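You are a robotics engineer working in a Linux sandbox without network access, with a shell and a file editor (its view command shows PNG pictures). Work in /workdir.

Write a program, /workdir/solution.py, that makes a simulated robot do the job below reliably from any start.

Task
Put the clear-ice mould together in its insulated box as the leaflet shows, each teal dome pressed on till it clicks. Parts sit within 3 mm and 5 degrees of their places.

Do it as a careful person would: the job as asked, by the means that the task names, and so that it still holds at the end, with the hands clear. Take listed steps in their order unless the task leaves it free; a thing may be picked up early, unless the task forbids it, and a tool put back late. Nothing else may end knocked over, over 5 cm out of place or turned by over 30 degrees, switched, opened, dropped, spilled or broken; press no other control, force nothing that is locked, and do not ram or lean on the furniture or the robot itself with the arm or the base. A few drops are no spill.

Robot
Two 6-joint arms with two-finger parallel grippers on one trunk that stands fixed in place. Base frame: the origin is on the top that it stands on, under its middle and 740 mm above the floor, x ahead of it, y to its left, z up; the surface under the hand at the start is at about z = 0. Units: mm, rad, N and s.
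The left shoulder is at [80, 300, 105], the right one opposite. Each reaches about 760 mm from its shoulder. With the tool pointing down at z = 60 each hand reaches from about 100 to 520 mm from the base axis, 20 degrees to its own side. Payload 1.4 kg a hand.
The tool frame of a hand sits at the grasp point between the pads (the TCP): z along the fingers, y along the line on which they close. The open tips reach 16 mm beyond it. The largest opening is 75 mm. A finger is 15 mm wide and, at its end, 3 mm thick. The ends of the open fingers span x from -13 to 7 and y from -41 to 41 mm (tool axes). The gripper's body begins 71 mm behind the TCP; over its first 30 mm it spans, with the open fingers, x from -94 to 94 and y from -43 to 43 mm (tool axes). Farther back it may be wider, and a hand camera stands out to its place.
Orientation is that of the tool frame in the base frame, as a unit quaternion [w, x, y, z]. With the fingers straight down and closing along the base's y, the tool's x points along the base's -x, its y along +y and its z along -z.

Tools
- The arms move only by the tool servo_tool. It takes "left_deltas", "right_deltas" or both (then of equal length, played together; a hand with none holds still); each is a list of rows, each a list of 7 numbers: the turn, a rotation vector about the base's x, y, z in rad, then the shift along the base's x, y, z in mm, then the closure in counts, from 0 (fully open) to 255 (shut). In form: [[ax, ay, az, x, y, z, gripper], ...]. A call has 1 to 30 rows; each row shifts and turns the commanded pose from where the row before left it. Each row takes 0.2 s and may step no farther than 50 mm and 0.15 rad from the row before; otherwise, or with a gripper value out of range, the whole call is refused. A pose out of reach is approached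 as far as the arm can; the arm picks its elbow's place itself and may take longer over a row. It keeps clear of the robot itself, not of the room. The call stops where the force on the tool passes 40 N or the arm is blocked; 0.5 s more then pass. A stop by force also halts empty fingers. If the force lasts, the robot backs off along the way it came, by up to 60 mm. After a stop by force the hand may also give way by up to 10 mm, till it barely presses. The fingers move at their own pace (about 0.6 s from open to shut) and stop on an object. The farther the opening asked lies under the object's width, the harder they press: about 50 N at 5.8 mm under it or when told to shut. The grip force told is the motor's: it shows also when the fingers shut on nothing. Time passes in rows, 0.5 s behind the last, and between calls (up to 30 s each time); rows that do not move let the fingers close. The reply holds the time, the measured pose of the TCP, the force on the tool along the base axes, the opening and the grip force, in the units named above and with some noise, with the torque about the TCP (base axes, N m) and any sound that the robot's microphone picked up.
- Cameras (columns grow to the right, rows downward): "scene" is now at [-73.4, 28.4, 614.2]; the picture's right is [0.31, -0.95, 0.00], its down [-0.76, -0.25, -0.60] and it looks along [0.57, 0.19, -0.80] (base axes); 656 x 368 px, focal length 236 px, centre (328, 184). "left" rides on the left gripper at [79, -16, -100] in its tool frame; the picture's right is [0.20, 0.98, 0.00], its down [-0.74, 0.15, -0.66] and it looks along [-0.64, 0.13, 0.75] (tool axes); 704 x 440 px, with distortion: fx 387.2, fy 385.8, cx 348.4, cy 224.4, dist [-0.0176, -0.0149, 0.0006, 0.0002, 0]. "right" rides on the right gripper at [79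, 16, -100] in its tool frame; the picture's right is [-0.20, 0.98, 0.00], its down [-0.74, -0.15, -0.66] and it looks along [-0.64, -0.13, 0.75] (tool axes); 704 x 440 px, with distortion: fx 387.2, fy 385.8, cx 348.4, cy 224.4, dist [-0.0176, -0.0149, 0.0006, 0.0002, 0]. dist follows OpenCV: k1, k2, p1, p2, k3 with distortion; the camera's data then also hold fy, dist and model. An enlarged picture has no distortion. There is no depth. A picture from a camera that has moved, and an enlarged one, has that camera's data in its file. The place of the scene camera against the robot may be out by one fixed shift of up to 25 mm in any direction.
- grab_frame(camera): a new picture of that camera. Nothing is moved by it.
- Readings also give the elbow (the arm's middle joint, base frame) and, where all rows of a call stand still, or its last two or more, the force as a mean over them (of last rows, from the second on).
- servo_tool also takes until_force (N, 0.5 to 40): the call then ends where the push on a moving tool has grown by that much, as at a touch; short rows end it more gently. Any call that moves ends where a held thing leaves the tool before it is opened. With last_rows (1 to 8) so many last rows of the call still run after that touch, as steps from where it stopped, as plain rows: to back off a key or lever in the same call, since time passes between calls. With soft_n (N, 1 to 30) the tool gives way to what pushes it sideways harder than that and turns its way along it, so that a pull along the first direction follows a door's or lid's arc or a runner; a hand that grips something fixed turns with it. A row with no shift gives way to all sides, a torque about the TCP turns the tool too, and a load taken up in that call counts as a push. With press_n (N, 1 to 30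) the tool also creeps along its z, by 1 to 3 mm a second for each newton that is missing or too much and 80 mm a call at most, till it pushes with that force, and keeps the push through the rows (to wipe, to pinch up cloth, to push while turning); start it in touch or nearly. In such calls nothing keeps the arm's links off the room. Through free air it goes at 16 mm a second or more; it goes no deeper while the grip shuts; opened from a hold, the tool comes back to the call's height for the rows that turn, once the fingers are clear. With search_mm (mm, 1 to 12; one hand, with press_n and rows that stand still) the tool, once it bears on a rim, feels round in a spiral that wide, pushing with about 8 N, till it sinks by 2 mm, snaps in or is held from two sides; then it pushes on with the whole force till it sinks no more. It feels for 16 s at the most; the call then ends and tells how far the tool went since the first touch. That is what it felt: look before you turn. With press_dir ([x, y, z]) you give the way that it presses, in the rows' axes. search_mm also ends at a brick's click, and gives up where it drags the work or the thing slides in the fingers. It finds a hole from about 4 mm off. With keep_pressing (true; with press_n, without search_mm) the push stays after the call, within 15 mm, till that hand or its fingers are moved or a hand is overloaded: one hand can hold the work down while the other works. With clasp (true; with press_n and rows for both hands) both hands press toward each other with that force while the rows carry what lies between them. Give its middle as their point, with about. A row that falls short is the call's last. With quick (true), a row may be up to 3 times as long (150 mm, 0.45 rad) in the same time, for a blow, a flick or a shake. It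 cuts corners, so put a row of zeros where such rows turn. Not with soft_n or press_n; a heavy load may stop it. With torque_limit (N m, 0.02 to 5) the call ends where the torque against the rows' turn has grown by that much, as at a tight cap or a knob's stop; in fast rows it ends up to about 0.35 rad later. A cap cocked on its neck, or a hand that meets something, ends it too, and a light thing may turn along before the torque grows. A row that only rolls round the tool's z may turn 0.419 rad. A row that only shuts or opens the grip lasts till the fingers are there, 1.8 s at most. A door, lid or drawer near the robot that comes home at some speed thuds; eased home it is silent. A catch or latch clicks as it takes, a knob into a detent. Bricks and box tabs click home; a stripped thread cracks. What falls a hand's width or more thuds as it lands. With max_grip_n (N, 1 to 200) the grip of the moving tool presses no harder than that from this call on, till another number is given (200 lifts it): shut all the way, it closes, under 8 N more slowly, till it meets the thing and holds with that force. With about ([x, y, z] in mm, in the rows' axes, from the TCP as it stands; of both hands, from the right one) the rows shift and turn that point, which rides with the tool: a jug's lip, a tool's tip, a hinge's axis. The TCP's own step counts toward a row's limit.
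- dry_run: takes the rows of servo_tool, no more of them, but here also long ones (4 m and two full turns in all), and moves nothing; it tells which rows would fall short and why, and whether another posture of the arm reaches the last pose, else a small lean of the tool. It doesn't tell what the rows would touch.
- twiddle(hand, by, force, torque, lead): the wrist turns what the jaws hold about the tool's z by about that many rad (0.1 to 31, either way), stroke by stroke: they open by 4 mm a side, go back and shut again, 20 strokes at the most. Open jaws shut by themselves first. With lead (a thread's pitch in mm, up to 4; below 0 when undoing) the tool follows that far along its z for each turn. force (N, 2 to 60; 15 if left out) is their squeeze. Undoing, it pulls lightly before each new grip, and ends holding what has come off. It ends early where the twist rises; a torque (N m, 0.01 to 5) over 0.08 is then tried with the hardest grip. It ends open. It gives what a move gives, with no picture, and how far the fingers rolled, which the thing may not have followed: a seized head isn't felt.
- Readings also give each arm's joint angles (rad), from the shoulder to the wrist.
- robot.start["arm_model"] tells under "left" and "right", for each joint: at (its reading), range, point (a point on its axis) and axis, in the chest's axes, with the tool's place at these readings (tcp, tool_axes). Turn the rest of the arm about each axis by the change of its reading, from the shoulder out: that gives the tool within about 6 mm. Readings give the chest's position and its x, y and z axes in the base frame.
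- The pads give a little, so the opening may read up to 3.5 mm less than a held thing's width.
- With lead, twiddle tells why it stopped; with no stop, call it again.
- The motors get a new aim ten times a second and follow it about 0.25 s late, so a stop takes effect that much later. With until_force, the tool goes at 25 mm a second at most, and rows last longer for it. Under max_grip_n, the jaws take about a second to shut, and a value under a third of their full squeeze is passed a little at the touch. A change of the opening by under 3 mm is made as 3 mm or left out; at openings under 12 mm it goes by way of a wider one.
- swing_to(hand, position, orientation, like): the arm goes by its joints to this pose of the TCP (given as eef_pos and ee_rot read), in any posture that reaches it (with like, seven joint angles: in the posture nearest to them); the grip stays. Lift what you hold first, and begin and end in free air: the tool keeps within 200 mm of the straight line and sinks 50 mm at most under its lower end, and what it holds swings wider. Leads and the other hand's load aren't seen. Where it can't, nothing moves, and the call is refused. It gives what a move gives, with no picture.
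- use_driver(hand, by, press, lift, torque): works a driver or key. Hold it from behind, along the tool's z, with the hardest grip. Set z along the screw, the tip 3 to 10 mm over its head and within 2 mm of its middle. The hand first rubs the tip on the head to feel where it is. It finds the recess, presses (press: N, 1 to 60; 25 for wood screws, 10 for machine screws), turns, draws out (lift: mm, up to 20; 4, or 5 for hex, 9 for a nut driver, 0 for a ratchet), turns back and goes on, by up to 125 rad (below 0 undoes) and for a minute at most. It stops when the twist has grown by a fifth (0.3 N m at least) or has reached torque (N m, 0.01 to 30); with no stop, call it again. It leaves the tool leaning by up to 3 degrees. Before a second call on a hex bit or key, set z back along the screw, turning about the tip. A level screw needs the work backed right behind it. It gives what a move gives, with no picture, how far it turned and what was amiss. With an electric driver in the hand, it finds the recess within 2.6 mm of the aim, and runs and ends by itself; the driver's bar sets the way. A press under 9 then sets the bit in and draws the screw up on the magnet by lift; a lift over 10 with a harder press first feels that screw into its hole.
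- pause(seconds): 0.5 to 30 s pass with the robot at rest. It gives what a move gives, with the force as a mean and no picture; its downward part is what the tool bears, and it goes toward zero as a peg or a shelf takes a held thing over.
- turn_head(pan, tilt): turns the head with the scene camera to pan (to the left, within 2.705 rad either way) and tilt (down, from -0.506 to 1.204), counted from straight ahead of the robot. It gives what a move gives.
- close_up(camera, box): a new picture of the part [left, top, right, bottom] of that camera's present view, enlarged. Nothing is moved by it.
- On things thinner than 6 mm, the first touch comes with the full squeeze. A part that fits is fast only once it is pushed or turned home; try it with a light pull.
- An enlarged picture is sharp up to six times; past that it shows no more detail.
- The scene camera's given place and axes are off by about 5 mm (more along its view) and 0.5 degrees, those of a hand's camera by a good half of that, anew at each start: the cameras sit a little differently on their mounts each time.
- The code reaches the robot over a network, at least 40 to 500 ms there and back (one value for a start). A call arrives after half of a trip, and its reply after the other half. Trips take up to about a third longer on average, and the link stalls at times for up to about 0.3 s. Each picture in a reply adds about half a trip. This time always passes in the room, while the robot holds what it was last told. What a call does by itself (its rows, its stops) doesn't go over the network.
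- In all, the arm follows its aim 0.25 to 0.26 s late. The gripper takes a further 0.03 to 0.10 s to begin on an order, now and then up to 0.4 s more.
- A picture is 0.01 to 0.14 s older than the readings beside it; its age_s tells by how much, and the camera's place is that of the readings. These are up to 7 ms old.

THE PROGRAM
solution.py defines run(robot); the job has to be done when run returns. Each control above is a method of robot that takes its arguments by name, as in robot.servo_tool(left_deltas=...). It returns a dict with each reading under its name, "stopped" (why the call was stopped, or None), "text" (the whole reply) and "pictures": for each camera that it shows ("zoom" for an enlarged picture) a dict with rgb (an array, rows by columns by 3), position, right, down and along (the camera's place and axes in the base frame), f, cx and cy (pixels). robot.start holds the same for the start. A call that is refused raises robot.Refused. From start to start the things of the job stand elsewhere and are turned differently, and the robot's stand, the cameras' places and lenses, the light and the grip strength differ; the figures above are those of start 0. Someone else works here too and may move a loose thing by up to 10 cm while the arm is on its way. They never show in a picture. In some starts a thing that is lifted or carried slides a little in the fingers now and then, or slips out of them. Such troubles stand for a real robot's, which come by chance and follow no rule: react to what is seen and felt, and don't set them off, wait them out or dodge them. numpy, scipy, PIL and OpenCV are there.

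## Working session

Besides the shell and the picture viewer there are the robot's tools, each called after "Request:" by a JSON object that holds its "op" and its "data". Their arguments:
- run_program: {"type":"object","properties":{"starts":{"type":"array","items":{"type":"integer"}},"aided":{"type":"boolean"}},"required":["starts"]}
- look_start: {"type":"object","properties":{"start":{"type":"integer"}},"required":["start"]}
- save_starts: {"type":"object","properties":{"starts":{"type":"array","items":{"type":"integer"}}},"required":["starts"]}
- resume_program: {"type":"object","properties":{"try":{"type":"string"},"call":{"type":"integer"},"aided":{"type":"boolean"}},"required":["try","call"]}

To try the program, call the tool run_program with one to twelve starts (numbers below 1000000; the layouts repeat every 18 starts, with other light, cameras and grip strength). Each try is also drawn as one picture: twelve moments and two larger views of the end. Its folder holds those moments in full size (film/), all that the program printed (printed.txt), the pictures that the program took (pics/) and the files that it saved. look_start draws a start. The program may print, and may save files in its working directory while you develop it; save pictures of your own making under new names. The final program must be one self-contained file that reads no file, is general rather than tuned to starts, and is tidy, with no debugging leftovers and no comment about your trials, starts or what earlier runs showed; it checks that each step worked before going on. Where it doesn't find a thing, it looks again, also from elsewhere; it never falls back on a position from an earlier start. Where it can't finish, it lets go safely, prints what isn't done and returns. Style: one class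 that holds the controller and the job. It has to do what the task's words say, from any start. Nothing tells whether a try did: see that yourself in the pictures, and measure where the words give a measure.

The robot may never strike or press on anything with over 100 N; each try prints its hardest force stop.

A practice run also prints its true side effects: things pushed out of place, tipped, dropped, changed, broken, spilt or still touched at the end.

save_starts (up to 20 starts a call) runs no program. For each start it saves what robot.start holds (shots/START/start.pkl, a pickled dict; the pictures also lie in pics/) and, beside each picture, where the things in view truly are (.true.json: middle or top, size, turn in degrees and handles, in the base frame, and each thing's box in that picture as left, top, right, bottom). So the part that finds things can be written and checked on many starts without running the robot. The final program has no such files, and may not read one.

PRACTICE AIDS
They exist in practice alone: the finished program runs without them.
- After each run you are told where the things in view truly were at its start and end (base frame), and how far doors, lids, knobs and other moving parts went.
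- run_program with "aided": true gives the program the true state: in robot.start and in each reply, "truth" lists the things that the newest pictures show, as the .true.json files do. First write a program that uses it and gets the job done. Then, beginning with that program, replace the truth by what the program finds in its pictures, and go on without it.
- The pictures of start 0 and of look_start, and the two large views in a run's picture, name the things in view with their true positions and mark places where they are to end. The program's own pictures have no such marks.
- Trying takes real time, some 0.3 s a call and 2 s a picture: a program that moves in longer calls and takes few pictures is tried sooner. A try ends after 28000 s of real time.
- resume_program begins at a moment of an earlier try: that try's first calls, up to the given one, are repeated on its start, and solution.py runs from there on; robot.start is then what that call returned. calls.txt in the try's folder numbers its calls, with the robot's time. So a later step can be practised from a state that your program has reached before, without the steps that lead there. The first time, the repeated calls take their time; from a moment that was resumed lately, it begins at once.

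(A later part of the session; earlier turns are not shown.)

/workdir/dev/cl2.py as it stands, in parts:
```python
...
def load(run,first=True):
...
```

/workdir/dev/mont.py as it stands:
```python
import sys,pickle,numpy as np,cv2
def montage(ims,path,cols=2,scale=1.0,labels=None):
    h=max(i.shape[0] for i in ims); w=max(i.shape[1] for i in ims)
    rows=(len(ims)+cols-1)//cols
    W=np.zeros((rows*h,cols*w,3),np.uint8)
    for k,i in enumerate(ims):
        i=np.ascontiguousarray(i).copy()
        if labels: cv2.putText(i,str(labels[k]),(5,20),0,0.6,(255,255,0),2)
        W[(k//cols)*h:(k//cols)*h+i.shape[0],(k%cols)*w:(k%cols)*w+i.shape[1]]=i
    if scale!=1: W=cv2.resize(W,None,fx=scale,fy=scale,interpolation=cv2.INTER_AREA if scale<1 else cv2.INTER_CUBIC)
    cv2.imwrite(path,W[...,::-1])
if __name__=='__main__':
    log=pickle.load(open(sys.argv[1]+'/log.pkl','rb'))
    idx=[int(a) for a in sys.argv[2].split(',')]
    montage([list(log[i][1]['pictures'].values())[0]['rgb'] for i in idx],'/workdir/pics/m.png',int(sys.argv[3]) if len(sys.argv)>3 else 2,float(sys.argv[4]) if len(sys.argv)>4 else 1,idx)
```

```bash
cd /workdir; cat dev/tail.py dev/lib.py dev/mk.py dev/ed.py dev/r1.py dev/ov.py dev/sum.sh dev/seg.sh; ls dev; ls runs | tail -30
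```

```text
# ======== dev harness
import pickle, time, traceback, copy, os, zlib, base64
np.set_printoptions(precision=1, suppress=True, linewidth=200)
import warnings; warnings.simplefilter('ignore')
LIMIT = 900
class Proxy:
    over = False
    def __init__(s, robot, job):
        s.r, s.job, s.n, s.start, s.Refused, s.t, s.truth = robot, job, 0, robot.start, robot.Refused, 0, {}
    def __getattr__(s, name):
        def call(**kw):
            if s.n > LIMIT and not s.over:
                s.over = True; raise RuntimeError('dev call limit')
            r = getattr(s.r, name)(**kw); s.n += 1; s.t = r.get('time_s', s.t); s.last = r
            extra = [l for l in r['text'].split('\n') if l and not l.startswith(('time_s', 'left_', 'right_', 'chest', 'head pan', 'stops so far', 'left joints', 'right joints'))]
            if name in ('servo_tool', 'swing_to') and (extra or r['stopped']): s.job.note('  !!', name, r['stopped'], ' / '.join(extra)[:300])
            if 'truth' in r and name in ('grab_frame', 'close_up'): s.truth = r['truth']
            return r
        return call
def brief(T):
    return '(%.1f %.1f %.1f|%.1f %.1f %.1f)' % (*T[:3, 3], *np.degrees(Rotation.from_matrix(T[:3, :3]).as_euler('xyz')))
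class Dev(MouldBuilder):
    def __init__(s, robot):
        s.f = open('log.txt', 'w'); s.moves = []; s.k = 0; s.t0 = time.time(); s.drawn = None
        p = Proxy(robot, s)
        if RESUME:
            s.robot = p; st = pickle.loads(zlib.decompress(base64.b64decode(RESUME))); s.restore(st); s.read(robot.start)
        else: super().__init__(p)
    def note(s, *a):
        print('[%d %.0f]' % (s.robot.n, s.robot.t), *a, file=s.f, flush=True)
    def state(s):
        st = copy.deepcopy({k: v for k, v in s.__dict__.items() if k not in ('f', 'moves', 'k', 't0', 'robot', 'drawn', 'overviews', 'clutter', 'fits')}, {id(k): k.name for k in (BOX, *[x[0] for x in STEPS])})
        st['overviews'] = {k: Record(**{**v.__dict__, 'rgb': None, 'planes': {}, 'arms': []}) for k, v in s.overviews.items() if k == 'start'}
        return st
    def restore(s, st):
        kinds = {k.name: k for k in (BOX, *[x[0] for x in STEPS])}
        for b in st['bodies']: b.kind = kinds[b.kind]
        s.__dict__.update(st); s.clutter = np.full((1, 1, 1), 1e3); s.map_clutter = lambda: None
    def send(s, hand, path, force=0 * Z):
        a = s.arms[hand]; q0 = a.q.copy(); r = super().send(hand, path, force)
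        cq = inverse(hand, a.command); e = forward(hand, a.q)[0][:3, 3] - forward(hand, path[-1])[0][:3, 3]
        s.moves.append(dict(n=s.robot.n, hand=hand, q0=q0, path=np.array(path), q=a.q.copy(), cmd=cq, force=force if force.any() else None, F=a.force))
        s.note('    move', hand[0], len(path), brief(s.where(a.load)) if a.load else 'z %.1f' % s.tool(hand)[2, 3], 'e', e, 'eq', np.round((a.q - path[-1]) * 1e3).astype(int), 'F', np.round(a.force).astype(int), 'gap', a.gap, '' if not force.any() else 'push %.0f' % norm(force))
        return r
    def flush(s):
        if s.drawn: cv2.imwrite('o%03d.jpg' % s.drawn[2], s.drawn[1][..., ::-1], [1, 90])
    def save(s, pic, body):
        if not s.drawn or s.drawn[0] is not pic:
            s.flush(); s.k += 1; s.drawn = (pic, pic.rgb.copy(), s.k)
            cv2.imwrite('p%03d.png' % s.k, pic.rgb[..., ::-1])
        if body.index and not os.path.exists('s%03d_%d.pkl' % (s.k, body.index.start)):
            pickle.dump((s.state(), Record(**{**pic.__dict__, 'rgb': None, 'planes': {}}), [b is body for b in s.bodies].index(True)), open('s%03d_%d.pkl' % (s.k, body.index.start), 'wb'))
    def mark(s, f, r):
        for p, h in zip(f.trace.uv, f.trace.hit): cv2.circle(s.drawn[1], tuple(np.round(p).astype(int).tolist()), 1, ((0, 255, 0) if r else (255, 255, 0)) if h else (255, 0, 0), 1)
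    fits = None
    def fit(s, pic, body):
        s.save(pic, body); f = super().fit(pic, body)
        if s.fits is None: s.note('  o%03d' % s.k, pic.camera, body.kind.name, 'trial %.2f hits %d of %d' % (f.share, f.hits, f.points), brief(f.T) if f.share else '')
        else: s.fits.append(f)
        return f
    def take_in(s, f):
        if s.fits is None: s.note('  FOUND', brief(f.T)); s.mark(f, True)
        else: f.taken = True
        super().take_in(f)
    def track(s, pic, body, *a, **k):
        s.fits = []; r = super().track(pic, body, *a, **k); fits, s.fits = s.fits, None
        f = next((g for g in fits if hasattr(g, 'taken')), fits[0])
        if f.share: s.mark(f, r)
        name = getattr(body.kind, 'name', 'fingers')
        s.note('  o%03d' % s.k, pic.camera, name, 'held' if body.hand else '', ('OK' if f is fits[0] else 'WIDE') if r else 'FAIL', '/'.join('%.2f' % g.share for g in fits), '%d of %d' % (f.hits, f.points), 'u2 %.1f d %s %s' % (f.u @ f.u, np.degrees(f.root @ f.u)[:3], (f.root @ f.u)[3:]) if f.share else '', brief(s.where(body)) if r and body.index else '')
        return r
    def map_clutter(s):
        super().map_clutter(); np.save('clutter%d.npy' % s.robot.n, s.clutter.astype(np.float16))
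    def grip(s, hand, opening, **o):
        z = s.tool(hand)[2, 3]; super().grip(hand, opening, **o); s.note('    grip', opening, 'gap', s.arms[hand].gap, 'dz %.1f' % (s.tool(hand)[2, 3] - z))
    def plan(s, kind, seats):
        pickle.dump(s.state(), open('state_%d.pkl' % s.robot.n, 'wb'))
        if kind.name == STOP: raise RuntimeError('dev stop')
        p = super().plan(kind, seats)
        s.note('PLAN', kind.name, p.hand, 'tilt %.0f' % np.degrees(np.arccos(-(p.part.T @ p.hold)[2, 2])), 'grip', apply(p.hold, PAD), 'cost %.1f' % p.cost, brief(p.part.T), '->', brief(s.seat_pose(p.seat)))
        if not p.seat.final: s.note('NOTE detour')
        if lean(p.part.T) > .3: s.note('NOTE fallen')
        return p
    def seated(s, part, seat, hand=None):
        r = super().seated(part, seat, hand); o = part.T is not None and inv(s.seat_pose(seat)) @ part.T
        s.note('SEATED' if hand else 'INSPECT', r, '(%.1f %.1f %.1f|%.1f)' % (*o[:3, 3], np.degrees(lean(o))) if part.T is not None else 'unseen')
        return r
    def carry(s, m):
        try: return super().carry(m)
        except InterruptedError as e:
            s.note('NOTE SLIP', s.robot.n, brief(s.where(m.part))); raise
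def _wrap(name):
    def f(s, *a, **k):
        r = getattr(super(Dev, s), name)(*a, **k); s.note(name.upper(), r)
        return r
    setattr(Dev, name, f)
for _n in ('take_hold', 'put', 'lower', 'press', 'survey', 'let_go'):
    if hasattr(MouldBuilder, _n): _wrap(_n)
def run(robot):
    j = Dev(robot)
    if RESUME: j.survey = lambda: None
    try: j.run()
    except Exception:
        j.note(traceback.format_exc()); print(traceback.format_exc()[-200:])
    j.flush(); pickle.dump(j.moves, open('moves.pkl', 'wb'))
    print('calls', j.robot.n, 'robot s', j.robot.t, 'real s', round(time.time() - j.t0))
import sys,pickle,time,inspect,json,glob,os
for _f in sorted(glob.glob('/workdir/src/[a-z]_*.py')): exec(compile(open(_f).read(),_f,'exec'),globals())
from mont import montage
np.set_printoptions(precision=2,suppress=True,linewidth=180)
def draw(pic,traces,scale=1):
    im=cv2.resize(pic.rgb,None,fx=scale,fy=scale,interpolation=cv2.INTER_CUBIC)
    for t in traces:
        for p,h in zip(t.uv,getattr(t,'hit',np.zeros(len(t.uv),bool))):
            cv2.circle(im,tuple(np.round((p+.5)*scale-.5).astype(int).tolist()),1,(0,255,0) if h else (255,0,0),-1 if scale>1 else 1)
    return im
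def defaults(fn): return {k:float(v.default) for k,v in inspect.signature(fn).parameters.items() if v.default is not inspect._empty}
def bundle(obs,poses,build,par,free,iters=(5,4,3,2.5,2.5),pri=(.03,10)):
    """obs: (pic,key,cover) ; poses[key]: world in camera; build(par)->[(shape,T)]"""
    keys=sorted(poses); n=len(free)
    for reach in iters:
        base=build(par); pert=[build({**par,k:par[k]+1e-3}) for k in free]
        H=np.diag(np.r_[np.full(n,.25),np.tile([pri[0]**-2]*3+[pri[1]**-2]*3,len(keys))]); g=np.zeros(len(H)); out=[]
        for pic,key,cover in obs:
            W=poses[key]; trs=[]
            for j,(sh,T) in enumerate(base):
                t=trace(pic,sh,W@T,list(cover)+[e for jj,(s2,T2) in enumerate(base) if jj!=j for e in moved(W@T2,s2.solids)])
                if not len(t.uv): continue
                gain=max(1,np.sqrt(pic.f[0]/400)); find_edges(pic,t,reach*gain); trs.append(t)
                e,w,Jc=misfit(pic,t,W@T,.25*reach*gain*(reach>3)); Jc=Jc@adjoint(inv(W@T)); Js=np.zeros((len(e),n))
                for a,b in enumerate(pert):
                    s2,T2=b[j]; P2=outline(s2,inv(W@T)[:3,3]).points
                    if len(P2)==len(sh.edges)+2*len(sh.lathe): Js[:,a]=((project(pic,apply(W@T2,P2[t.index]))-t.uv)*t.normal).sum(1)/1e-3
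                ix=np.r_[np.arange(n),n+6*keys.index(key)+np.arange(6)]; Jm=np.c_[Js,Jc]
                H[np.ix_(ix,ix)]+=Jm.T@(w[:,None]*Jm); g[ix]+=Jm.T@(w*e)
            out.append(trs)
        d=-np.linalg.solve(H,g)
        for a,k in enumerate(free): par[k]+=d[a]
        for a,k in enumerate(keys): poses[k]=twist(d[n+6*a:n+6*a+6])@poses[k]
    sd=np.sqrt(np.diag(np.linalg.inv(H)))
    print(' '.join(f'{k}={par[k]:.2f}({sd[a]:.2f})' for a,k in enumerate(free)),'hit',np.array([np.concatenate([t.hit for t in o]).mean() for o in out if o]))
    return out
def restore(run,k,idx=None,start=0):
    d=glob.glob('/workdir/runs/%s*'%run)[0]; f=sorted(glob.glob(d+'/s%03d_%s.pkl'%(k,'*' if idx is None else idx)))[0]
    st,pic,i=pickle.load(open(f,'rb')); j=MouldBuilder(Record(start=pickle.load(open(f'/workdir/shots/{start}/start.pkl','rb'))))
    kinds={k.name:k for k in (BOX,*[x[0] for x in STEPS])}
    for b in st['bodies']: b.kind=kinds[b.kind]
    j.__dict__.update(st); pic.rgb=cv2.imread(d+'/p%03d.png'%k)[...,::-1].copy(); pic.planes={}
    return j,pic,j.bodies[i]
"""mk.py [stop=kind] [resume=path] [final]"""
import sys,glob,zlib,base64
o=dict(a.split('=') if '=' in a else (a,1) for a in sys.argv[1:])
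s=''.join(open(f).read() for f in sorted(glob.glob('/workdir/src/[a-z]_*.py')))
if 'final' not in o:
    res=base64.b64encode(zlib.compress(open(o['resume'],'rb').read())).decode() if 'resume' in o else ''
    s+='\nSTOP=%r\nRESUME=%r\n'%(o.get('stop',''),res)+open('/workdir/dev/tail.py').read()
    if 'extra' in o: s+=open(o['extra']).read()
compile(s,'solution.py','exec'); open('/workdir/solution.py','w').write(s)
A,B,C,D,J,T=['/workdir/'+f for f in('src/a_kin.py','src/b_shapes.py','src/c_vision.py','src/d_parts.py','src/e_job.py','dev/tail.py')]
def sub(f,a,b,n=1):
    s=open(f).read(); assert s.count(a)>=1,(f,a); open(f,'w').write(s.replace(a,b) if n==0 else s.replace(a,b,n))
def cut(f,a,b,new):
    s=open(f).read(); i=s.index(a); j=s.index(b,i) if b else len(s); open(f,'w').write(s[:i]+new+s[j:])
from lib import *
import collections
START=pickle.load(open('/workdir/shots/0/start.pkl','rb'))
KINDS={k.name:k for k in (BOX,*[x[0] for x in STEPS])}
def cases(pattern,names,maxk=220):
    for d in sorted(glob.glob('/workdir/runs/'+pattern)):
        for f in sorted(glob.glob(d+'/s[0-9]*.pkl')):
            k=int(os.path.basename(f)[1:].split('_')[0])
            if k>maxk or ('start13' in d and k>110): continue
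            st,pic,i=pickle.load(open(f,'rb'))
            if st['bodies'][i].kind not in names: continue
            j=MouldBuilder.__new__(MouldBuilder)
            for b in st['bodies']: b.kind=KINDS[b.kind]
            j.__dict__.update(st); pic.rgb=cv2.imread(d+'/p%03d.png'%k)[...,::-1].copy(); pic.planes={}
            yield os.path.basename(d),k,j,pic,j.bodies[i]
if __name__=='__main__':
  stats=collections.defaultdict(list); data=[]
  for run,k,j,pic,b in cases('013_*',('cup','dome','vent')):
    cam,_=j.camera(pic); T=inv(cam)@j.where(b); cover=moved(inv(cam),j.cover(pic,b))
    if not b.hand and b.seat is None and pic.camera=='scene': continue
    f=fit_outline(pic,b.kind.form,T,np.diag([.02,.02,.01,1.5,1.5,1.5])**2,cover)
    if not f: continue
    data.append((run,k,b.kind.name,'held' if b.hand else 'seated' if b.seat else 'loose',pic,T@twist(f.root@f.u),cover,f.share,f.hits))
    pic.rgb=None; pic.planes={}
    if f.share<.4: continue
    t=f.trace; n=len(b.kind.form.edges)
    for i,p,h,c,s in zip(t.index,t.points,t.hit,t.colour,t.found[:,0]):
        stats[b.kind.name,'held' if b.hand else 'scene' if pic.camera=='scene' else 'hand',('ring %.1f %.1f'%(norm(p[:2]),p[2]) if i<n else 'lathe z%d'%(p[2]//6*6)),'crease' if c=='light' else 'sil'].append(h)
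  pickle.dump(data,open('r1.pkl','wb'))
  rows=sorted({(k[0],k[2],k[3]) for k in stats})
  for r in rows:
    cells=[stats.get((r[0],m,r[1],r[2]),[]) for m in ('held','hand','scene')]
    if sum(map(len,cells))>300: print(*r,' | '.join('%5d %.2f'%(len(c),np.mean(c) if c else 0) for c in cells))
import sys,glob,cv2,os
from mont import montage
d=glob.glob('/workdir/runs/%s*'%sys.argv[1])[0]; idx=sys.argv[2].split(',')
ims=[cv2.imread(d+('/p%03d.png'%int(i[1:]) if i[0]=='p' else '/o%03d.jpg'%int(i)))[...,::-1] for i in idx]
if os.path.exists('/workdir/pics/m.png'): os.remove('/workdir/pics/m.png')
montage(ims,'/workdir/pics/m.png',int(sys.argv[3]) if len(sys.argv)>3 else 2,float(sys.argv[4]) if len(sys.argv)>4 else 1,idx)
#!/bin/bash
# compact per-part summary of a run
for d in /workdir/runs/$1*; do echo "== $(basename $d)"; python3 - $d <<'P'
import sys,re
out=[];cur=''
for l in open(sys.argv[1]+'/log.txt'):
    m=re.match(r'\[(\d+) (\d+)\] +(.*)',l)
    if not m:
        if 'Error' in l: cur+=' '+l.strip()
        continue
    n,t,s=m.groups()
    if s.startswith('PLAN'):
        out.append(cur); g=re.match(r'PLAN (.*) (left|right) tilt (\S+)',s); cur='%s %s %s%s:'%(n,g[1][:5].strip(),g[2][0],g[3])
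    elif s.startswith('TAKE_HOLD F'): cur+=' nopick'
    elif s.startswith('LOWER F'): cur+=' LOWER-F@'+n
    elif s.startswith('PRESS F'): cur+=' PRESS-F@'+n
    elif s.startswith('SEATED'): cur+=' '+s[7:].replace('True ','').replace('-0.0','0').replace('0.0','0')
    elif s.startswith('!!'): snd=re.search(r'heard: ([^/]*)',s); cur+=' !'+(snd[1].strip() if snd else '')+(s[14:75] if not s.startswith('!! servo_tool None heard') else ''); want=bool(snd)
    elif s.startswith('move') and 'push' in s and cur.endswith('snap'): cur+='@'+s.split('push ')[1]
    elif s.startswith('INSPECT F'): cur+=' '+s
    elif s.startswith('NOTE'): cur+=' '+s[5:]
out.append(cur+' end@%s %ss'%(n,t)); print('\n'.join(out[1:]))
P
done
#!/bin/bash
awk -F'[][ ]' -v a=$2 -v b=$3 '$2>=a && $2<=b' /workdir/runs/$1*/log.txt | sed 's/-0\.0/0/g; s/ \+/ /g; s/\[ /[/g' | cut -c1-${4:-150}
a1.py
a2.py
a3.py
bundle.py
c1.py
c2.py
cl.py
cl2.py
d1.py
dbg.py
e1.py
e2.py
e3.py
e4.py
ed.py
ex1.py
ex2.py
ex3.py
ex4.py
ex_base.py
f1.py
f2.py
f3.py
g1.py
g2.pkl
g2.py
g3.pkl
g3.py
g4.pkl
g4.py
g5.py
g6.py
g7.py
geo.py
k1.py
k2.py
k3.py
k4.py
kin.py
lib.py
m1.py
m2.py
m3.py
m4.py
mk.py
mont.py
ov.py
p1.py
p2.py
p3.py
p4.py
q1.py
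q2.pkl
q2.py
q3.py
q4.py
q5.py
r1.pkl
r1.py
r2.py
r3.py
r4.py
s1.py
s2.py
s3.py
s4.py
seg.sh
shapes.py
sum.sh
t1.py
t2.py
t3.py
tail.py
v1.py
x_dry.py
x_fric.py
x_round.py
z1.py
013_start15
013_start17
013_start2
013_start4
013_start6
013_start7
013_start9
014_start7
015_start7
016_start10
016_start14
016_start16
016_start2
016_start3
016_start5
016_start8
016_start9
017_start9
018_start0
018_start10
018_start13
018_start14
018_start16
018_start17
018_start2
018_start4
018_start6
018_start7
018_start8
018_start9
```

```bash
cd /workdir; cp -r src src_v4; cd dev; python3 ov.py 018_start7 p22,p28 2 1; for s in 0 1 2 3 4 5 6 7 8 9 10 11 12 13 14 15 16 17; do python3 - <<E
import json,glob
f=glob.glob('/workdir/shots/$s/pics/*scene*.true.json')[0]
t=json.load(open(f))
items=t if isinstance(t,list) else t.get('things',t)
print($s,[ (i['name'],i.get('middle'),i.get('size')) for i in items if 'vent' in i['name']])
E
done
```

```text
0 [('overflow vent', None, [18.0, 18.0, 25.0]), ('overflow vent', None, [18.0, 18.0, 25.0]), ('overflow vent', None, [18.0, 18.0, 25.0])]
1 [('overflow vent', None, [18.0, 18.0, 25.0]), ('overflow vent', None, [18.0, 18.0, 25.0]), ('overflow vent', None, [18.0, 18.0, 25.0])]
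2 [('overflow vent', None, [18.0, 18.0, 25.0]), ('overflow vent', None, [18.0, 18.0, 25.0]), ('overflow vent', None, [18.0, 18.0, 25.0])]
3 [('overflow vent', None, [18.0, 18.0, 25.0]), ('overflow vent', None, [18.0, 18.0, 25.0]), ('overflow vent', None, [18.0, 18.0, 25.0])]
4 [('overflow vent', None, [18.0, 18.0, 25.0]), ('overflow vent', None, [18.0, 18.0, 25.0]), ('overflow vent', None, [18.0, 18.0, 25.0])]
5 [('overflow vent', None, [18.0, 18.0, 25.0]), ('overflow vent', None, [18.0, 18.0, 25.0]), ('overflow vent', None, [18.0, 18.0, 25.0])]
6 [('overflow vent', None, [18.0, 18.0, 25.0]), ('overflow vent', None, [18.0, 18.0, 25.0]), ('overflow vent', None, [18.0, 18.0, 25.0])]
7 [('overflow vent', None, [18.0, 18.0, 25.0]), ('overflow vent', None, [18.0, 18.0, 25.0]), ('overflow vent', None, [18.0, 18.0, 25.0])]
8 [('overflow vent', None, [18.0, 18.0, 25.0]), ('overflow vent', None, [18.0, 18.0, 25.0]), ('overflow vent', None, [18.0, 18.0, 25.0])]
9 [('overflow vent', None, [18.0, 18.0, 25.0]), ('overflow vent', None, [18.0, 18.0, 25.0]), ('overflow vent', None, [18.0, 18.0, 25.0])]
10 [('overflow vent', None, [18.0, 18.0, 25.0]), ('overflow vent', None, [18.0, 18.0, 25.0]), ('overflow vent', None, [18.0, 18.0, 25.0])]
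11 [('overflow vent', None, [18.0, 18.0, 25.0]), ('overflow vent', None, [18.0, 18.0, 25.0]), ('overflow vent', None, [18.0, 18.0, 25.0])]
12 [('overflow vent', None, [18.0, 18.0, 25.0]), ('overflow vent', None, [18.0, 18.0, 25.0]), ('overflow vent', None, [18.0, 18.0, 25.0])]
13 [('overflow vent', None, [18.0, 18.0, 25.0]), ('overflow vent', None, [18.0, 18.0, 25.0]), ('overflow vent', None, [18.0, 18.0, 25.0])]
14 [('overflow vent', None, [18.0, 18.0, 25.0]), ('overflow vent', None, [18.0, 18.0, 25.0]), ('overflow vent', None, [18.0, 18.0, 25.0])]
15 [('overflow vent', None, [18.0, 18.0, 25.0]), ('overflow vent', None, [18.0, 18.0, 25.0]), ('overflow vent', None, [18.0, 18.0, 25.0])]
16 [('overflow vent', None, [18.0, 18.0, 25.0]), ('overflow vent', None, [18.0, 18.0, 25.0]), ('overflow vent', None, [18.0, 18.0, 25.0])]
17 [('overflow vent', None, [18.0, 18.0, 25.0]), ('overflow vent', None, [18.0, 18.0, 25.0]), ('overflow vent', None, [18.0, 18.0, 25.0])]
```

View /workdir/pics/m.png

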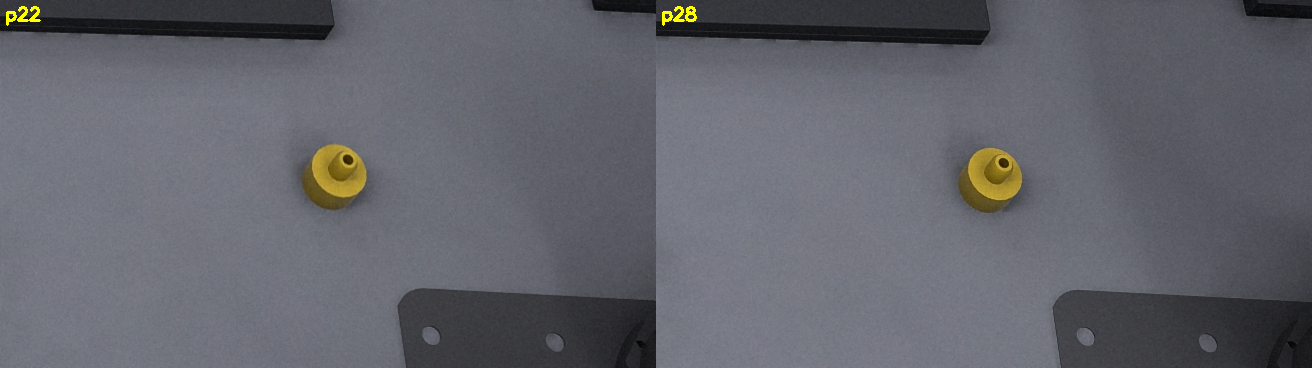

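```bash
cd /workdir; python3 - <<E
import json,glob
for s in (7,9):
  f=glob.glob(f'/workdir/shots/{s}/pics/*scene*.true.json')[0]
  t=json.load(open(f))
  items=t if isinstance(t,list) else t.get('things',t)
  for i in items:
    if 'vent' in i['name'] or 'dome' in i['name'] or 'cup' in i['name']: print(s,i)
E
```

```text
7 {'name': 'overflow vent', 'centre': [129.0, -183.0, 13.0], 'size': [18.0, 18.0, 25.0], 'yaw': -44.0, 'tilt': 180, 'foot_top_z': [0.0, 25.0], 'box': [418, 267, 429, 278]}
7 {'name': 'overflow vent', 'centre': [237.0, -231.0, 13.0], 'size': [18.0, 18.0, 25.0], 'yaw': 21.0, 'tilt': 0, 'foot_top_z': [0.0, 25.0], 'box': [435, 218, 445, 229]}
7 {'name': 'overflow vent', 'centre': [96.0, -45.0, 13.0], 'size': [18.0, 18.0, 25.0], 'yaw': -179.0, 'tilt': 0, 'foot_top_z': [0.0, 25.0], 'box': [351, 278, 361, 289]}
9 {'name': 'overflow vent', 'centre': [40.0, -86.0, 13.0], 'size': [18.0, 18.0, 25.0], 'yaw': 108.0, 'tilt': 180, 'foot_top_z': [0.0, 25.0], 'box': [378, 288, 389, 299]}
9 {'name': 'overflow vent', 'centre': [142.0, -224.0, 13.0], 'size': [18.0, 18.0, 25.0], 'yaw': 57.0, 'tilt': 0, 'foot_top_z': [0.0, 25.0], 'box': [450, 244, 461, 255]}
9 {'name': 'overflow vent', 'centre': [238.0, -148.0, 13.0], 'size': [18.0, 18.0, 25.0], 'yaw': 5.0, 'tilt': 0, 'foot_top_z': [0.0, 25.0], 'box': [412, 197, 422, 207]}
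```

```bash
cd /workdir; ls shots; python3 - <<E
import json,glob
for s in range(18):
  seen={}
  for f in glob.glob(f'/workdir/shots/{s}/pics/*.true.json'):
    t=json.load(open(f))
    items=t if isinstance(t,list) else t.get('things',t)
    for i in items:
      seen[(i['name'],tuple(i.get('centre',i.get('top',[0]))))]=i
  import collections
  c=collections.Counter(k[0] for k in seen)
  print(s,[(i['name'][:14],i.get('centre'),i.get('tilt')) for i in seen.values() if i.get('tilt',0) not in (0,None)], {k[:10]:v for k,v in c.items() if any(w in k for w in ('vent','dome','cup','baffle','deck'))})
E
```

```text
0
1
10
11
12
13
14
15
16
17
2
3
4
5
6
7
8
9
0 [] {'long baffl': 2, 'short baff': 2, 'mould deck': 1, 'overflow v': 3, 'baffle hol': 1}
1 [] {'long baffl': 2, 'short baff': 2, 'mould deck': 1, 'overflow v': 3, 'baffle hol': 1}
2 [] {'long baffl': 2, 'short baff': 2, 'mould deck': 1, 'overflow v': 3, 'baffle hol': 1}
3 [] {'long baffl': 2, 'short baff': 2, 'mould deck': 1, 'overflow v': 3}
4 [] {'long baffl': 2, 'short baff': 2, 'mould deck': 1, 'overflow v': 3}
5 [] {'long baffl': 2, 'short baff': 2, 'mould deck': 1, 'overflow v': 3, 'baffle hol': 1}
6 [] {'long baffl': 2, 'short baff': 2, 'mould deck': 1, 'overflow v': 3, 'baffle hol': 1}
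7 [('overflow vent', [129.0, -183.0, 13.0], 180)] {'long baffl': 2, 'short baff': 2, 'mould deck': 1, 'overflow v': 3}
8 [] {'long baffl': 2, 'short baff': 2, 'mould deck': 1, 'overflow v': 3, 'baffle hol': 1}
9 [('overflow vent', [40.0, -86.0, 13.0], 180)] {'long baffl': 2, 'short baff': 2, 'mould deck': 1, 'overflow v': 3}
10 [] {'long baffl': 2, 'short baff': 2, 'mould deck': 1, 'overflow v': 3, 'baffle hol': 1}
11 [] {'long baffl': 2, 'short baff': 2, 'mould deck': 1, 'overflow v': 3, 'baffle hol': 1}
12 [] {'long baffl': 2, 'short baff': 2, 'mould deck': 1, 'overflow v': 3}
13 [] {'long baffl': 2, 'short baff': 2, 'mould deck': 1, 'overflow v': 3}
14 [] {'long baffl': 2, 'short baff': 2, 'mould deck': 1, 'overflow v': 3, 'baffle hol': 1}
15 [] {'long baffl': 2, 'short baff': 2, 'mould deck': 1, 'overflow v': 3, 'baffle hol': 1}
16 [] {'long baffl': 2, 'short baff': 2, 'mould deck': 1, 'overflow v': 3, 'baffle hol': 1}
17 [] {'long baffl': 2, 'short baff': 2, 'mould deck': 1, 'overflow v': 3}
```

```bash
cd /workdir; grep -l -E "thud|SLIP|leaves|left the" runs/*/log.txt; for f in $(grep -l -E "thud|SLIP" runs/01[3-8]*/log.txt); do echo == $f; grep -n -E "thud|SLIP" $f | cut -c1-220 | head -6; done; ls runs | cut -c1-3 | uniq -c | tr '\n' ' '
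```

```text
runs/013_start2/log.txt
runs/018_start2/log.txt
runs/018_start6/log.txt
== runs/013_start2/log.txt
611:[367 564] NOTE SLIP 367 (369.5 -4.5 188.4|5.9 -7.8 -2.8)
== runs/018_start2/log.txt
572:[357 590]   !! servo_tool stopped in row 9 (left hand): the held thing left the tool; the commanded pose is now the measured one heard: thud / stopped in row 9 (left hand): the held thing left the tool; the commanded
573:[357 590] NOTE SLIP 357 (380.8 19.9 221.9|-7.8 -14.8 -14.9)
== runs/018_start6/log.txt
653:[403 690]   !! servo_tool stopped in row 5 (left hand): the held thing left the tool; the commanded pose is now the measured one heard: thud / stopped in row 5 (left hand): the held thing left the tool; the commanded
654:[403 690] NOTE SLIP 403 (363.3 -77.2 167.4|-8.5 -5.1 6.2)
      1 002       1 003       2 004       1 005       1 006       1 007       1 008       2 009       2 010       4 011       1 012      12 013       1 014       1 015       8 016       1 017      12 018 
```

```bash
cd /workdir; dev/seg.sh 018_start2 345 385 190 | grep -v "trial" | head -70; echo; dev/seg.sh 018_start6 398 420 190 | grep -v trial | head -40; echo; dev/seg.sh 013_start2 362 368 200
```

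```text
[345 572] o105 left dome OK 0.87 91 of 126 u2 0.0 d [0. 0. -0.] [-0.2 0.1 0.1] (315.1 -72.2 -0.2|0 0 0.0)
[346 575] move l 6 z 51.3 e [-0.1 -0.5 2.3] eq [0 -3 -4 3 -2 1] F [0 -1 1] gap 74.8 
[347 575] o106 left dome OK 0.89 96 of 126 u2 0.2 d [-0. 0. -0.] [-0.9 -0. -0.3] (314.3 -72.2 -0.2|-0.1 0 0.0)
[348 576] move l 1 z 48.8 e [-0.3 -0.3 -0.8] eq [-1 2 0 -1 0 2] F [0 1 0] gap 74.8 
[349 578] move l 4 z 22.2 e [0.1 -1.2 0.9] eq [-1 4 -10 6 -1 -3] F [0 -1 2] gap 74.8 
[350 579] move l 1 z 23.0 e [-0.7 0.7 0.8] eq [0 -2 -1 6 -1 1] F [-1 1 0] gap 74.8 
[351 580] move l 1 z 23.2 e [-0.6 0.5 0.1] eq [-1 0 0 3 1 0] F [1 1 0] gap 74.8 
[352 581] move l 1 z 23.2 e [-0.5 0.4 -0.1] eq [0 1 -1 4 -2 0] F [-1 1 0] gap 74.8 
[353 582] move l 1 z 24.1 e [-0.2 -0.4 0.8] eq [0 0 -3 2 -1 0] F [0 1 -1] gap 74.8 
[354 584] grip 0 gap 57.0 dz 0.1
[354 584] TAKE_HOLD True
[355 586] move l 4 (314.6 -72.3 16.8|0.5 0.2 -0.1) e [0.2 0.4 -1.3] eq [1 7 -8 8 0 1] F [0 0 -1] gap 57.0 
[356 588] move l 4 (306.6 -73.0 68.9|0.3 0.1 -0.2) e [-0.3 -1.2 -0.5] eq [-1 8 -10 6 -2 -1] F [1 -1 -1] gap 57.0 
[357 590] !! servo_tool stopped in row 9 (left hand): the held thing left the tool; the commanded pose is now the measured one heard: thud / stopped in row 9 (left hand): the held thing left
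[357 590] NOTE SLIP 357 (380.8 19.9 221.9|-7.8 -14.8 -14.9)
[358 594] move l 14 z 288.7 e [41.1 -33.5 -7.5] eq [3 -11 161 -272 -1 -9] F [1 0 -1] gap 0.0 
[359 594] o107 left box OK 0.64/0.00 18 of 28 u2 0.5 d [-0.1 0.1 -0. ] [-0.6 -1.3 0.7] (455.2 95.5 0.7|0.1 0.1 90.2)
[359 594] o107 left deck WIDE 0.63/1.00 51 of 51 u2 1.2 d [-1.9 -0.3 0.1] [-1.4 2.1 1.5] (453.3 94.5 74.1|-1.8 -0.2 90.4)
[359 594] o107 left cup FAIL 0.00 0 of 0 
[359 594] o107 left dome FAIL 0.00 0 of 0 
[361 601] move l 22 z 191.4 e [0.1 -0.4 1. ] eq [1 -4 -1 0 -4 -2] F [1 0 3] gap 0.0 
[362 601] o108 scene box OK 0.89 139 of 157 u2 0.5 d [0. 0. 0.] [0. 0.1 0.1] (455.2 95.6 0.7|0.1 0.1 90.3)
[362 601] o108 scene deck OK 0.90 267 of 296 u2 8.5 d [1.7 0.4 -0.1] [0.5 -1.8 -1.3] (455.2 95.1 72.8|-0.2 0.2 90.3)
[362 601] o108 scene cup OK 0.62/0.76 31 of 39 u2 0.4 d [0.1 -0.2 0. ] [-0.4 -0.4 -0. ] (455.6 94.7 59.8|-0.1 0.0 90.3)
[362 601] o108 scene dome FAIL 0.38/0.25 37 of 115 u2 0.3 d [-0.1 -0. 0. ] [-0.1 0. -0.2] 
[363 606] move l 17 z 174.9 e [-1.8 -0.3 1.1] eq [-2 -6 2 3 3 19] F [-1 0 -1] gap 75.0 
[364 606] o109 left box OK 0.86 86 of 100 u2 1.6 d [0.1 -0. 0. ] [0. -0.3 -0.9] (455.5 95.5 0.7|0.1 0.1 90.3)
[364 606] o109 left deck OK 0.85 205 of 240 u2 10.6 d [-0.4 -0. -0.1] [-0.9 1.3 0.7] (454.4 94.8 73.2|-0.3 0.1 90.2)
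[364 606] o109 left cup FAIL 0.45/0.00 16 of 30 u2 0.3 d [0.1 -0.1 0. ] [-0.3 -0.4 0. ] 
[364 606] o109 left dome FAIL 0.31/0.20 32 of 114 u2 0.4 d [-0. -0.1 0. ] [-0.7 0.1 -0. ] 
[365 612] move l 17 z 192.1 e [-1.1 1.5 1.7] eq [-1 1 -7 2 7 -16] F [0 0 1] gap 75.0 
[365 612] SEATED False unseen
[367 612] FOUND (358.7 -70.0 -0.1|-0.1 0 0.0)
[367 612] PLAN dome left tilt 21 grip [0. -0. 11.] cost 2.8 (324.2 -173.4 -0.1|-0.1 0 0.0) -> (455.4 95.7 87.7|0.1 0.1 90.3)
[368 612] o111 scene box OK 0.88 145 of 165 u2 0.7 d [0. -0. -0.] [0. 0.2 0.1] (455.2 95.6 0.7|0.1 0.1 90.3)
[368 612] o111 scene deck OK 0.90 271 of 301 u2 1.3 d [-0.2 0. 0.1] [-0.7 0.1 0.1] (455.3 95.1 72.7|-0.1 0.2 90.3)
[368 612] o111 scene cup OK 0.81 148 of 184 u2 1.9 d [0.6 -0.1 0. ] [-0.4 -0.1 -0.2] (455.4 94.6 59.6|0.5 0.0 90.3)
[370 626] move l 31 z 94.4 e [-1.5 -3.8 4.8] eq [-4 -6 -3 -9 -6 -2] F [-1 2 0] gap 75.0 
[371 626] o112 left dome OK 0.92 91 of 110 u2 0.8 d [-0.1 -0. -0. ] [-2. -1.3 0.6] (322.5 -174.4 0|-0.1 0 0.0)
[372 629] move l 6 z 48.5 e [-0.6 0.4 -0.3] eq [-1 -4 9 -4 2 3] F [0 0 1] gap 75.0 
[373 629] o113 left dome OK 0.92 106 of 131 u2 0.3 d [-0. 0. -0.] [-1.2 0.3 0.3] (321.3 -174.0 0.0|-0.1 0 0.0)
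[374 631] move l 4 z 21.9 e [-0.6 1.1 0.3] eq [0 -1 0 6 -1 -3] F [0 0 1] gap 75.0 
[375 632] move l 1 z 21.5 e [2.1 -1.4 -0.4] eq [2 -1 7 -15 0 0] F [1 -2 0] gap 75.0 
[376 633] move l 1 z 21.0 e [-0.2 2.5 -0.4] eq [1 0 -1 11 1 -3] F [-1 0 0] gap 75.0 
[377 634] move l 1 z 21.3 e [-0.2 0.9 -0.2] eq [0 -1 1 3 3 -1] F [0 0 1] gap 75.0 
[378 635] move l 1 z 21.8 e [2.1 -2.4 0.6] eq [1 1 0 -13 2 2] F [1 -2 0] gap 75.0 
[379 637] grip 0 gap 58.4 dz -0.1
[379 637] TAKE_HOLD True
[380 639] move l 4 (322.5 -173.4 17.6|-0.2 -0.2 -0.1) e [-0.3 0.3 -0.5] eq [0 -8 17 -12 0 -1] F [-2 4 0] gap 58.4 
[381 641] move l 4 (317.4 -161.4 70.6|-0.3 -0.3 -0.1) e [-0.4 0.2 2. ] eq [-1 -11 13 -8 1 1] F [1 0 -1] gap 58.4 
[382 646] move l 22 (448.2 95.6 114.8|-0.3 0.4 90.1) e [-3.1 2. -5.1] eq [1 -2 20 -1 -1 -2] F [-2 0 -1] gap 58.4 
[383 646] o114 left box OK 0.79 57 of 72 u2 1.4 d [-0. -0. 0.1] [0.5 -0.3 -0.8] (455.2 95.6 0.7|0.1 0.1 90.3)
[383 646] o114 left deck OK 0.85 108 of 127 u2 8.3 d [-0.1 -0. 0.2] [-0.2 0.7 0.6] (454.9 95.1 73.0|-0.1 0.1 90.4)
[383 646] o114 left cup OK 0.61/0.65 60 of 100 u2 1.2 d [-0. -0. 0.] [0.3 -0. -0.1] (455.0 94.7 59.9|0.5 0 90.4)
[383 646] o114 left dome held OK 0.65/0.64 71 of 127 u2 0.3 d [-0.1 -0.1 -0. ] [0.3 -0.7 0.9] (448.9 95.5 116.5|-0.3 0.4 90.0)
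[384 649] move l 5 (455.1 94.8 98.8|-0.9 0.7 90.2) e [-0.3 0.1 -1.7] eq [0 4 -1 2 0 0] F [2 -2 1] gap 58.4 
[385 649] o115 left box OK 0.85 40 of 47 u2 6.1 d [-0.2 0. 0.1] [0.3 -1.2 1.2] (455.3 95.5 0.7|0.1 0.1 90.2)
[385 649] o115 left deck OK 0.89 112 of 126 u2 2.2 d [-0. -0. -0.] [-0.2 0.4 0.4] (454.9 95.0 73.1|-0.1 0.1 90.5)
[385 649] o115 left cup FAIL 0.46/0.64 23 of 52 u2 0.5 d [-0. -0. 0.] [0.1 -0. -0.1] 
[385 649] o115 left dome held OK 0.68/0.69 78 of 127 u2 0.2 d [-0. 0.1 -0. ] [0. -0. 0.] (454.4 94.7 97.5|-0.8 0.7 90.1)

[398 680] move l 1 z 29.0 e [0.6 0.7 0.5] eq [1 -1 -1 3 1 -1] F [0 0 0] gap 40.2 
[399 681] move l 1 z 29.3 e [-0. 0.5 0.1] eq [2 -1 0 2 -4 -1] F [0 -1 0] gap 40.2 
[400 685] grip 0 gap 16.9 dz 0
[400 685] TAKE_HOLD True
[401 686] move l 4 (320.7 -126.9 15.8|-0.2 0.4 -0.2) e [0.5 -0.5 -1.8] eq [0 4 0 -5 2 0] F [0 0 -1] gap 16.9 
[402 688] move l 4 (311.3 -110.9 68.9|-0.6 0.2 -0.3) e [0.8 0.2 1.5] eq [2 -6 5 -6 0 0] F [0 0 -1] gap 16.9 
[403 690] !! servo_tool stopped in row 5 (left hand): the held thing left the tool; the commanded pose is now the measured one heard: thud / stopped in row 5 (left hand): the held thing left
[403 690] NOTE SLIP 403 (363.3 -77.2 167.4|-8.5 -5.1 6.2)
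[404 692] move l 7 z 257.0 e [0.8 -0.9 1.4] eq [0 -4 5 -11 0 -1] F [-2 3 -2] gap 0.0 
[405 692] o116 left box OK 0.92 33 of 36 u2 2.4 d [0. 0.2 -0.1] [-2.2 0.6 0.1] (461.3 2.2 0.7|0.0 0.2 90.0)
[405 692] o116 left deck FAIL 0.00 0 of 4 
[405 692] o116 left cup FAIL 0.00 0 of 0 
[405 692] o116 left dome FAIL 0.00 0 of 0 
[405 692] o116 left vent FAIL 0.00 0 of 20 
[407 700] move l 24 z 193.5 e [0. -0.3 1.8] eq [-3 -8 -1 -2 2 -3] F [1 2 1] gap 0.0 
[408 700] o117 scene box OK 0.73/0.73 115 of 158 u2 0.7 d [0. 0. 0.] [0.1 -0. 0.1] (461.4 2.4 0.7|0.0 0.2 90.0)
[408 700] o117 scene deck OK 0.90 235 of 261 u2 1.9 d [-0.2 0. 0. ] [1. -0. 0.] (461.4 3.5 72.7|-0.2 0.2 90.0)
[408 700] o117 scene cup OK 0.68/0.76 30 of 40 u2 0.4 d [0.1 -0.1 0. ] [-0.2 -0.5 0. ] (461.9 3.3 59.7|-0.1 0.1 90.0)
[408 700] o117 scene dome OK 0.91 74 of 84 u2 0.2 d [-0.1 0. -0. ] [-0.1 -0. -0.2] (461.9 3.3 87.6|-0.2 0.1 90.0)
[408 700] o117 scene vent FAIL 0.00/0.36 0 of 71 
[409 706] move l 20 z 200.3 e [-1.1 -0. 0.8] eq [-2 -4 3 0 1 3] F [-1 1 -2] gap 75.0 
[410 706] o118 left box OK 0.90 94 of 105 u2 1.2 d [0.1 -0.1 0.1] [0.4 -0.1 -0.7] (461.5 2.3 0.7|0.0 0.2 90.1)
[410 706] o118 left deck OK 0.98 195 of 199 u2 5.3 d [-0.3 0. -0.1] [0.7 0.8 0.5] (460.8 3.2 73.0|-0.3 0.2 90.0)
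[410 706] o118 left cup FAIL 0.00/0.00 0 of 40 
[410 706] o118 left dome OK 0.85 58 of 71 u2 0.6 d [0.1 -0. 0. ] [-0.7 -0.4 0. ] (461.1 2.6 88.0|-0.2 0.1 90.0)
[410 706] o118 left vent FAIL 0.00/0.25 0 of 71 
[411 712] move l 20 z 193.3 e [1.5 -0.3 1.6] eq [-8 1 -6 2 2 3] F [0 0 0] gap 75.0 
[412 716] move r 20 z 200.3 e [-0.7 -0. 1.1] eq [2 12 -26 23 -6 -9] F [-2 -2 -2] gap 75.0 
[413 716] o119 right box OK 0.95 92 of 97 u2 2.3 d [0.1 0. -0.2] [-0.5 -0.8 -0.5] (461.7 2.4 0.7|0.0 0.2 90.0)
[413 716] o119 right deck OK 0.91 182 of 199 u2 4.4 d [-0.2 -0.1 0.2] [1. 0.6 0.3] (461.1 3.6 72.9|-0.1 0.1 90.2)
[413 716] o119 right cup OK 0.67/0.70 20 of 27 u2 0.2 d [0.1 -0. 0. ] [-0. -0.5 -0. ] (461.6 3.5 59.9|-0.1 0.1 90.2)
[413 716] o119 right dome OK 0.83 66 of 82 u2 0.2 d [-0. -0.1 0. ] [0.1 -0.1 -0. ] (461.7 3.7 87.8|-0.1 0.0 90.2)
[413 716] o119 right vent FAIL 0.00/0.29 0 of 70 
[413 716] SEATED False unseen
[414 722] move r 20 z 198.9 e [0.1 1.3 2.4] eq [5 -5 -7 7 -4 -10] F [1 0 2] gap 75.0 
[416 722] FOUND (312.5 -99.9 9.0|-175.8 90.0 -58.8)
[416 722] PLAN vent left tilt 30 grip [0. 0. 19.] cost 0.9 (110.9 -75.1 0|0 0 0.0) -> (461.6 3.7 112.9|0.0 0.2 90.0)
[417 722] o121 scene box OK 0.72/0.73 115 of 160 u2 0.7 d [0. 0. 0.] [0. 0.3 0.1] (461.3 2.3 0.7|0.0 0.2 90.0)
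[417 722] o121 scene deck OK 0.89 250 of 281 u2 1.7 d [-0.1 0. 0. ] [0.9 0. -0. ] (461.3 3.5 72.7|-0.1 0.2 90.0)
[417 722] o121 scene cup OK 0.70/0.72 32 of 42 u2 0.3 d [0.1 -0.1 0. ] [-0.2 -0.5 0. ] (461.8 3.3 59.7|-0.1 0.0 90.0)

[362 556] move r 1 z 19.6 e [0.2 1.3 0.6] eq [2 1 0 -6 0 -2] F [1 0 0] gap 75.0 
[363 556] move r 1 z 19.2 e [0.8 0.4 0.6] eq [0 0 1 -5 -1 1] F [0 0 0] gap 75.0 
[364 558] move r 6 z 19.3 e [-0.1 0.2 0. ] eq [1 0 0 0 0 0] F [1 0 0] gap 57.2 
[364 558] TAKE_HOLD True
[365 560] move r 4 (310.9 -70.1 16.5|-0.6 -0.9 -0.2) e [-2.2 1.2 -1.6] eq [7 1 5 -5 0 0] F [0 0 -1] gap 57.2 
[366 562] move r 4 (297.1 -92.4 64.8|-0.6 -1.6 -0.8) e [-1.1 1.2 0.3] eq [13 -8 8 -10 -17 -9] F [-1 0 -2] gap 57.2 
[367 564] !! servo_tool stopped in row 7 (right hand): the held thing left the tool; the commanded pose is now the measured one stopped in row 7 (right hand): the held thing left the tool; the command
[367 564] NOTE SLIP 367 (369.5 -4.5 188.4|5.9 -7.8 -2.8)
[368 566] move r 4 z 268.0 e [0.3 0.1 1.7] eq [0 -5 6 -10 0 1] F [-1 0 -2] gap 0.0 
```

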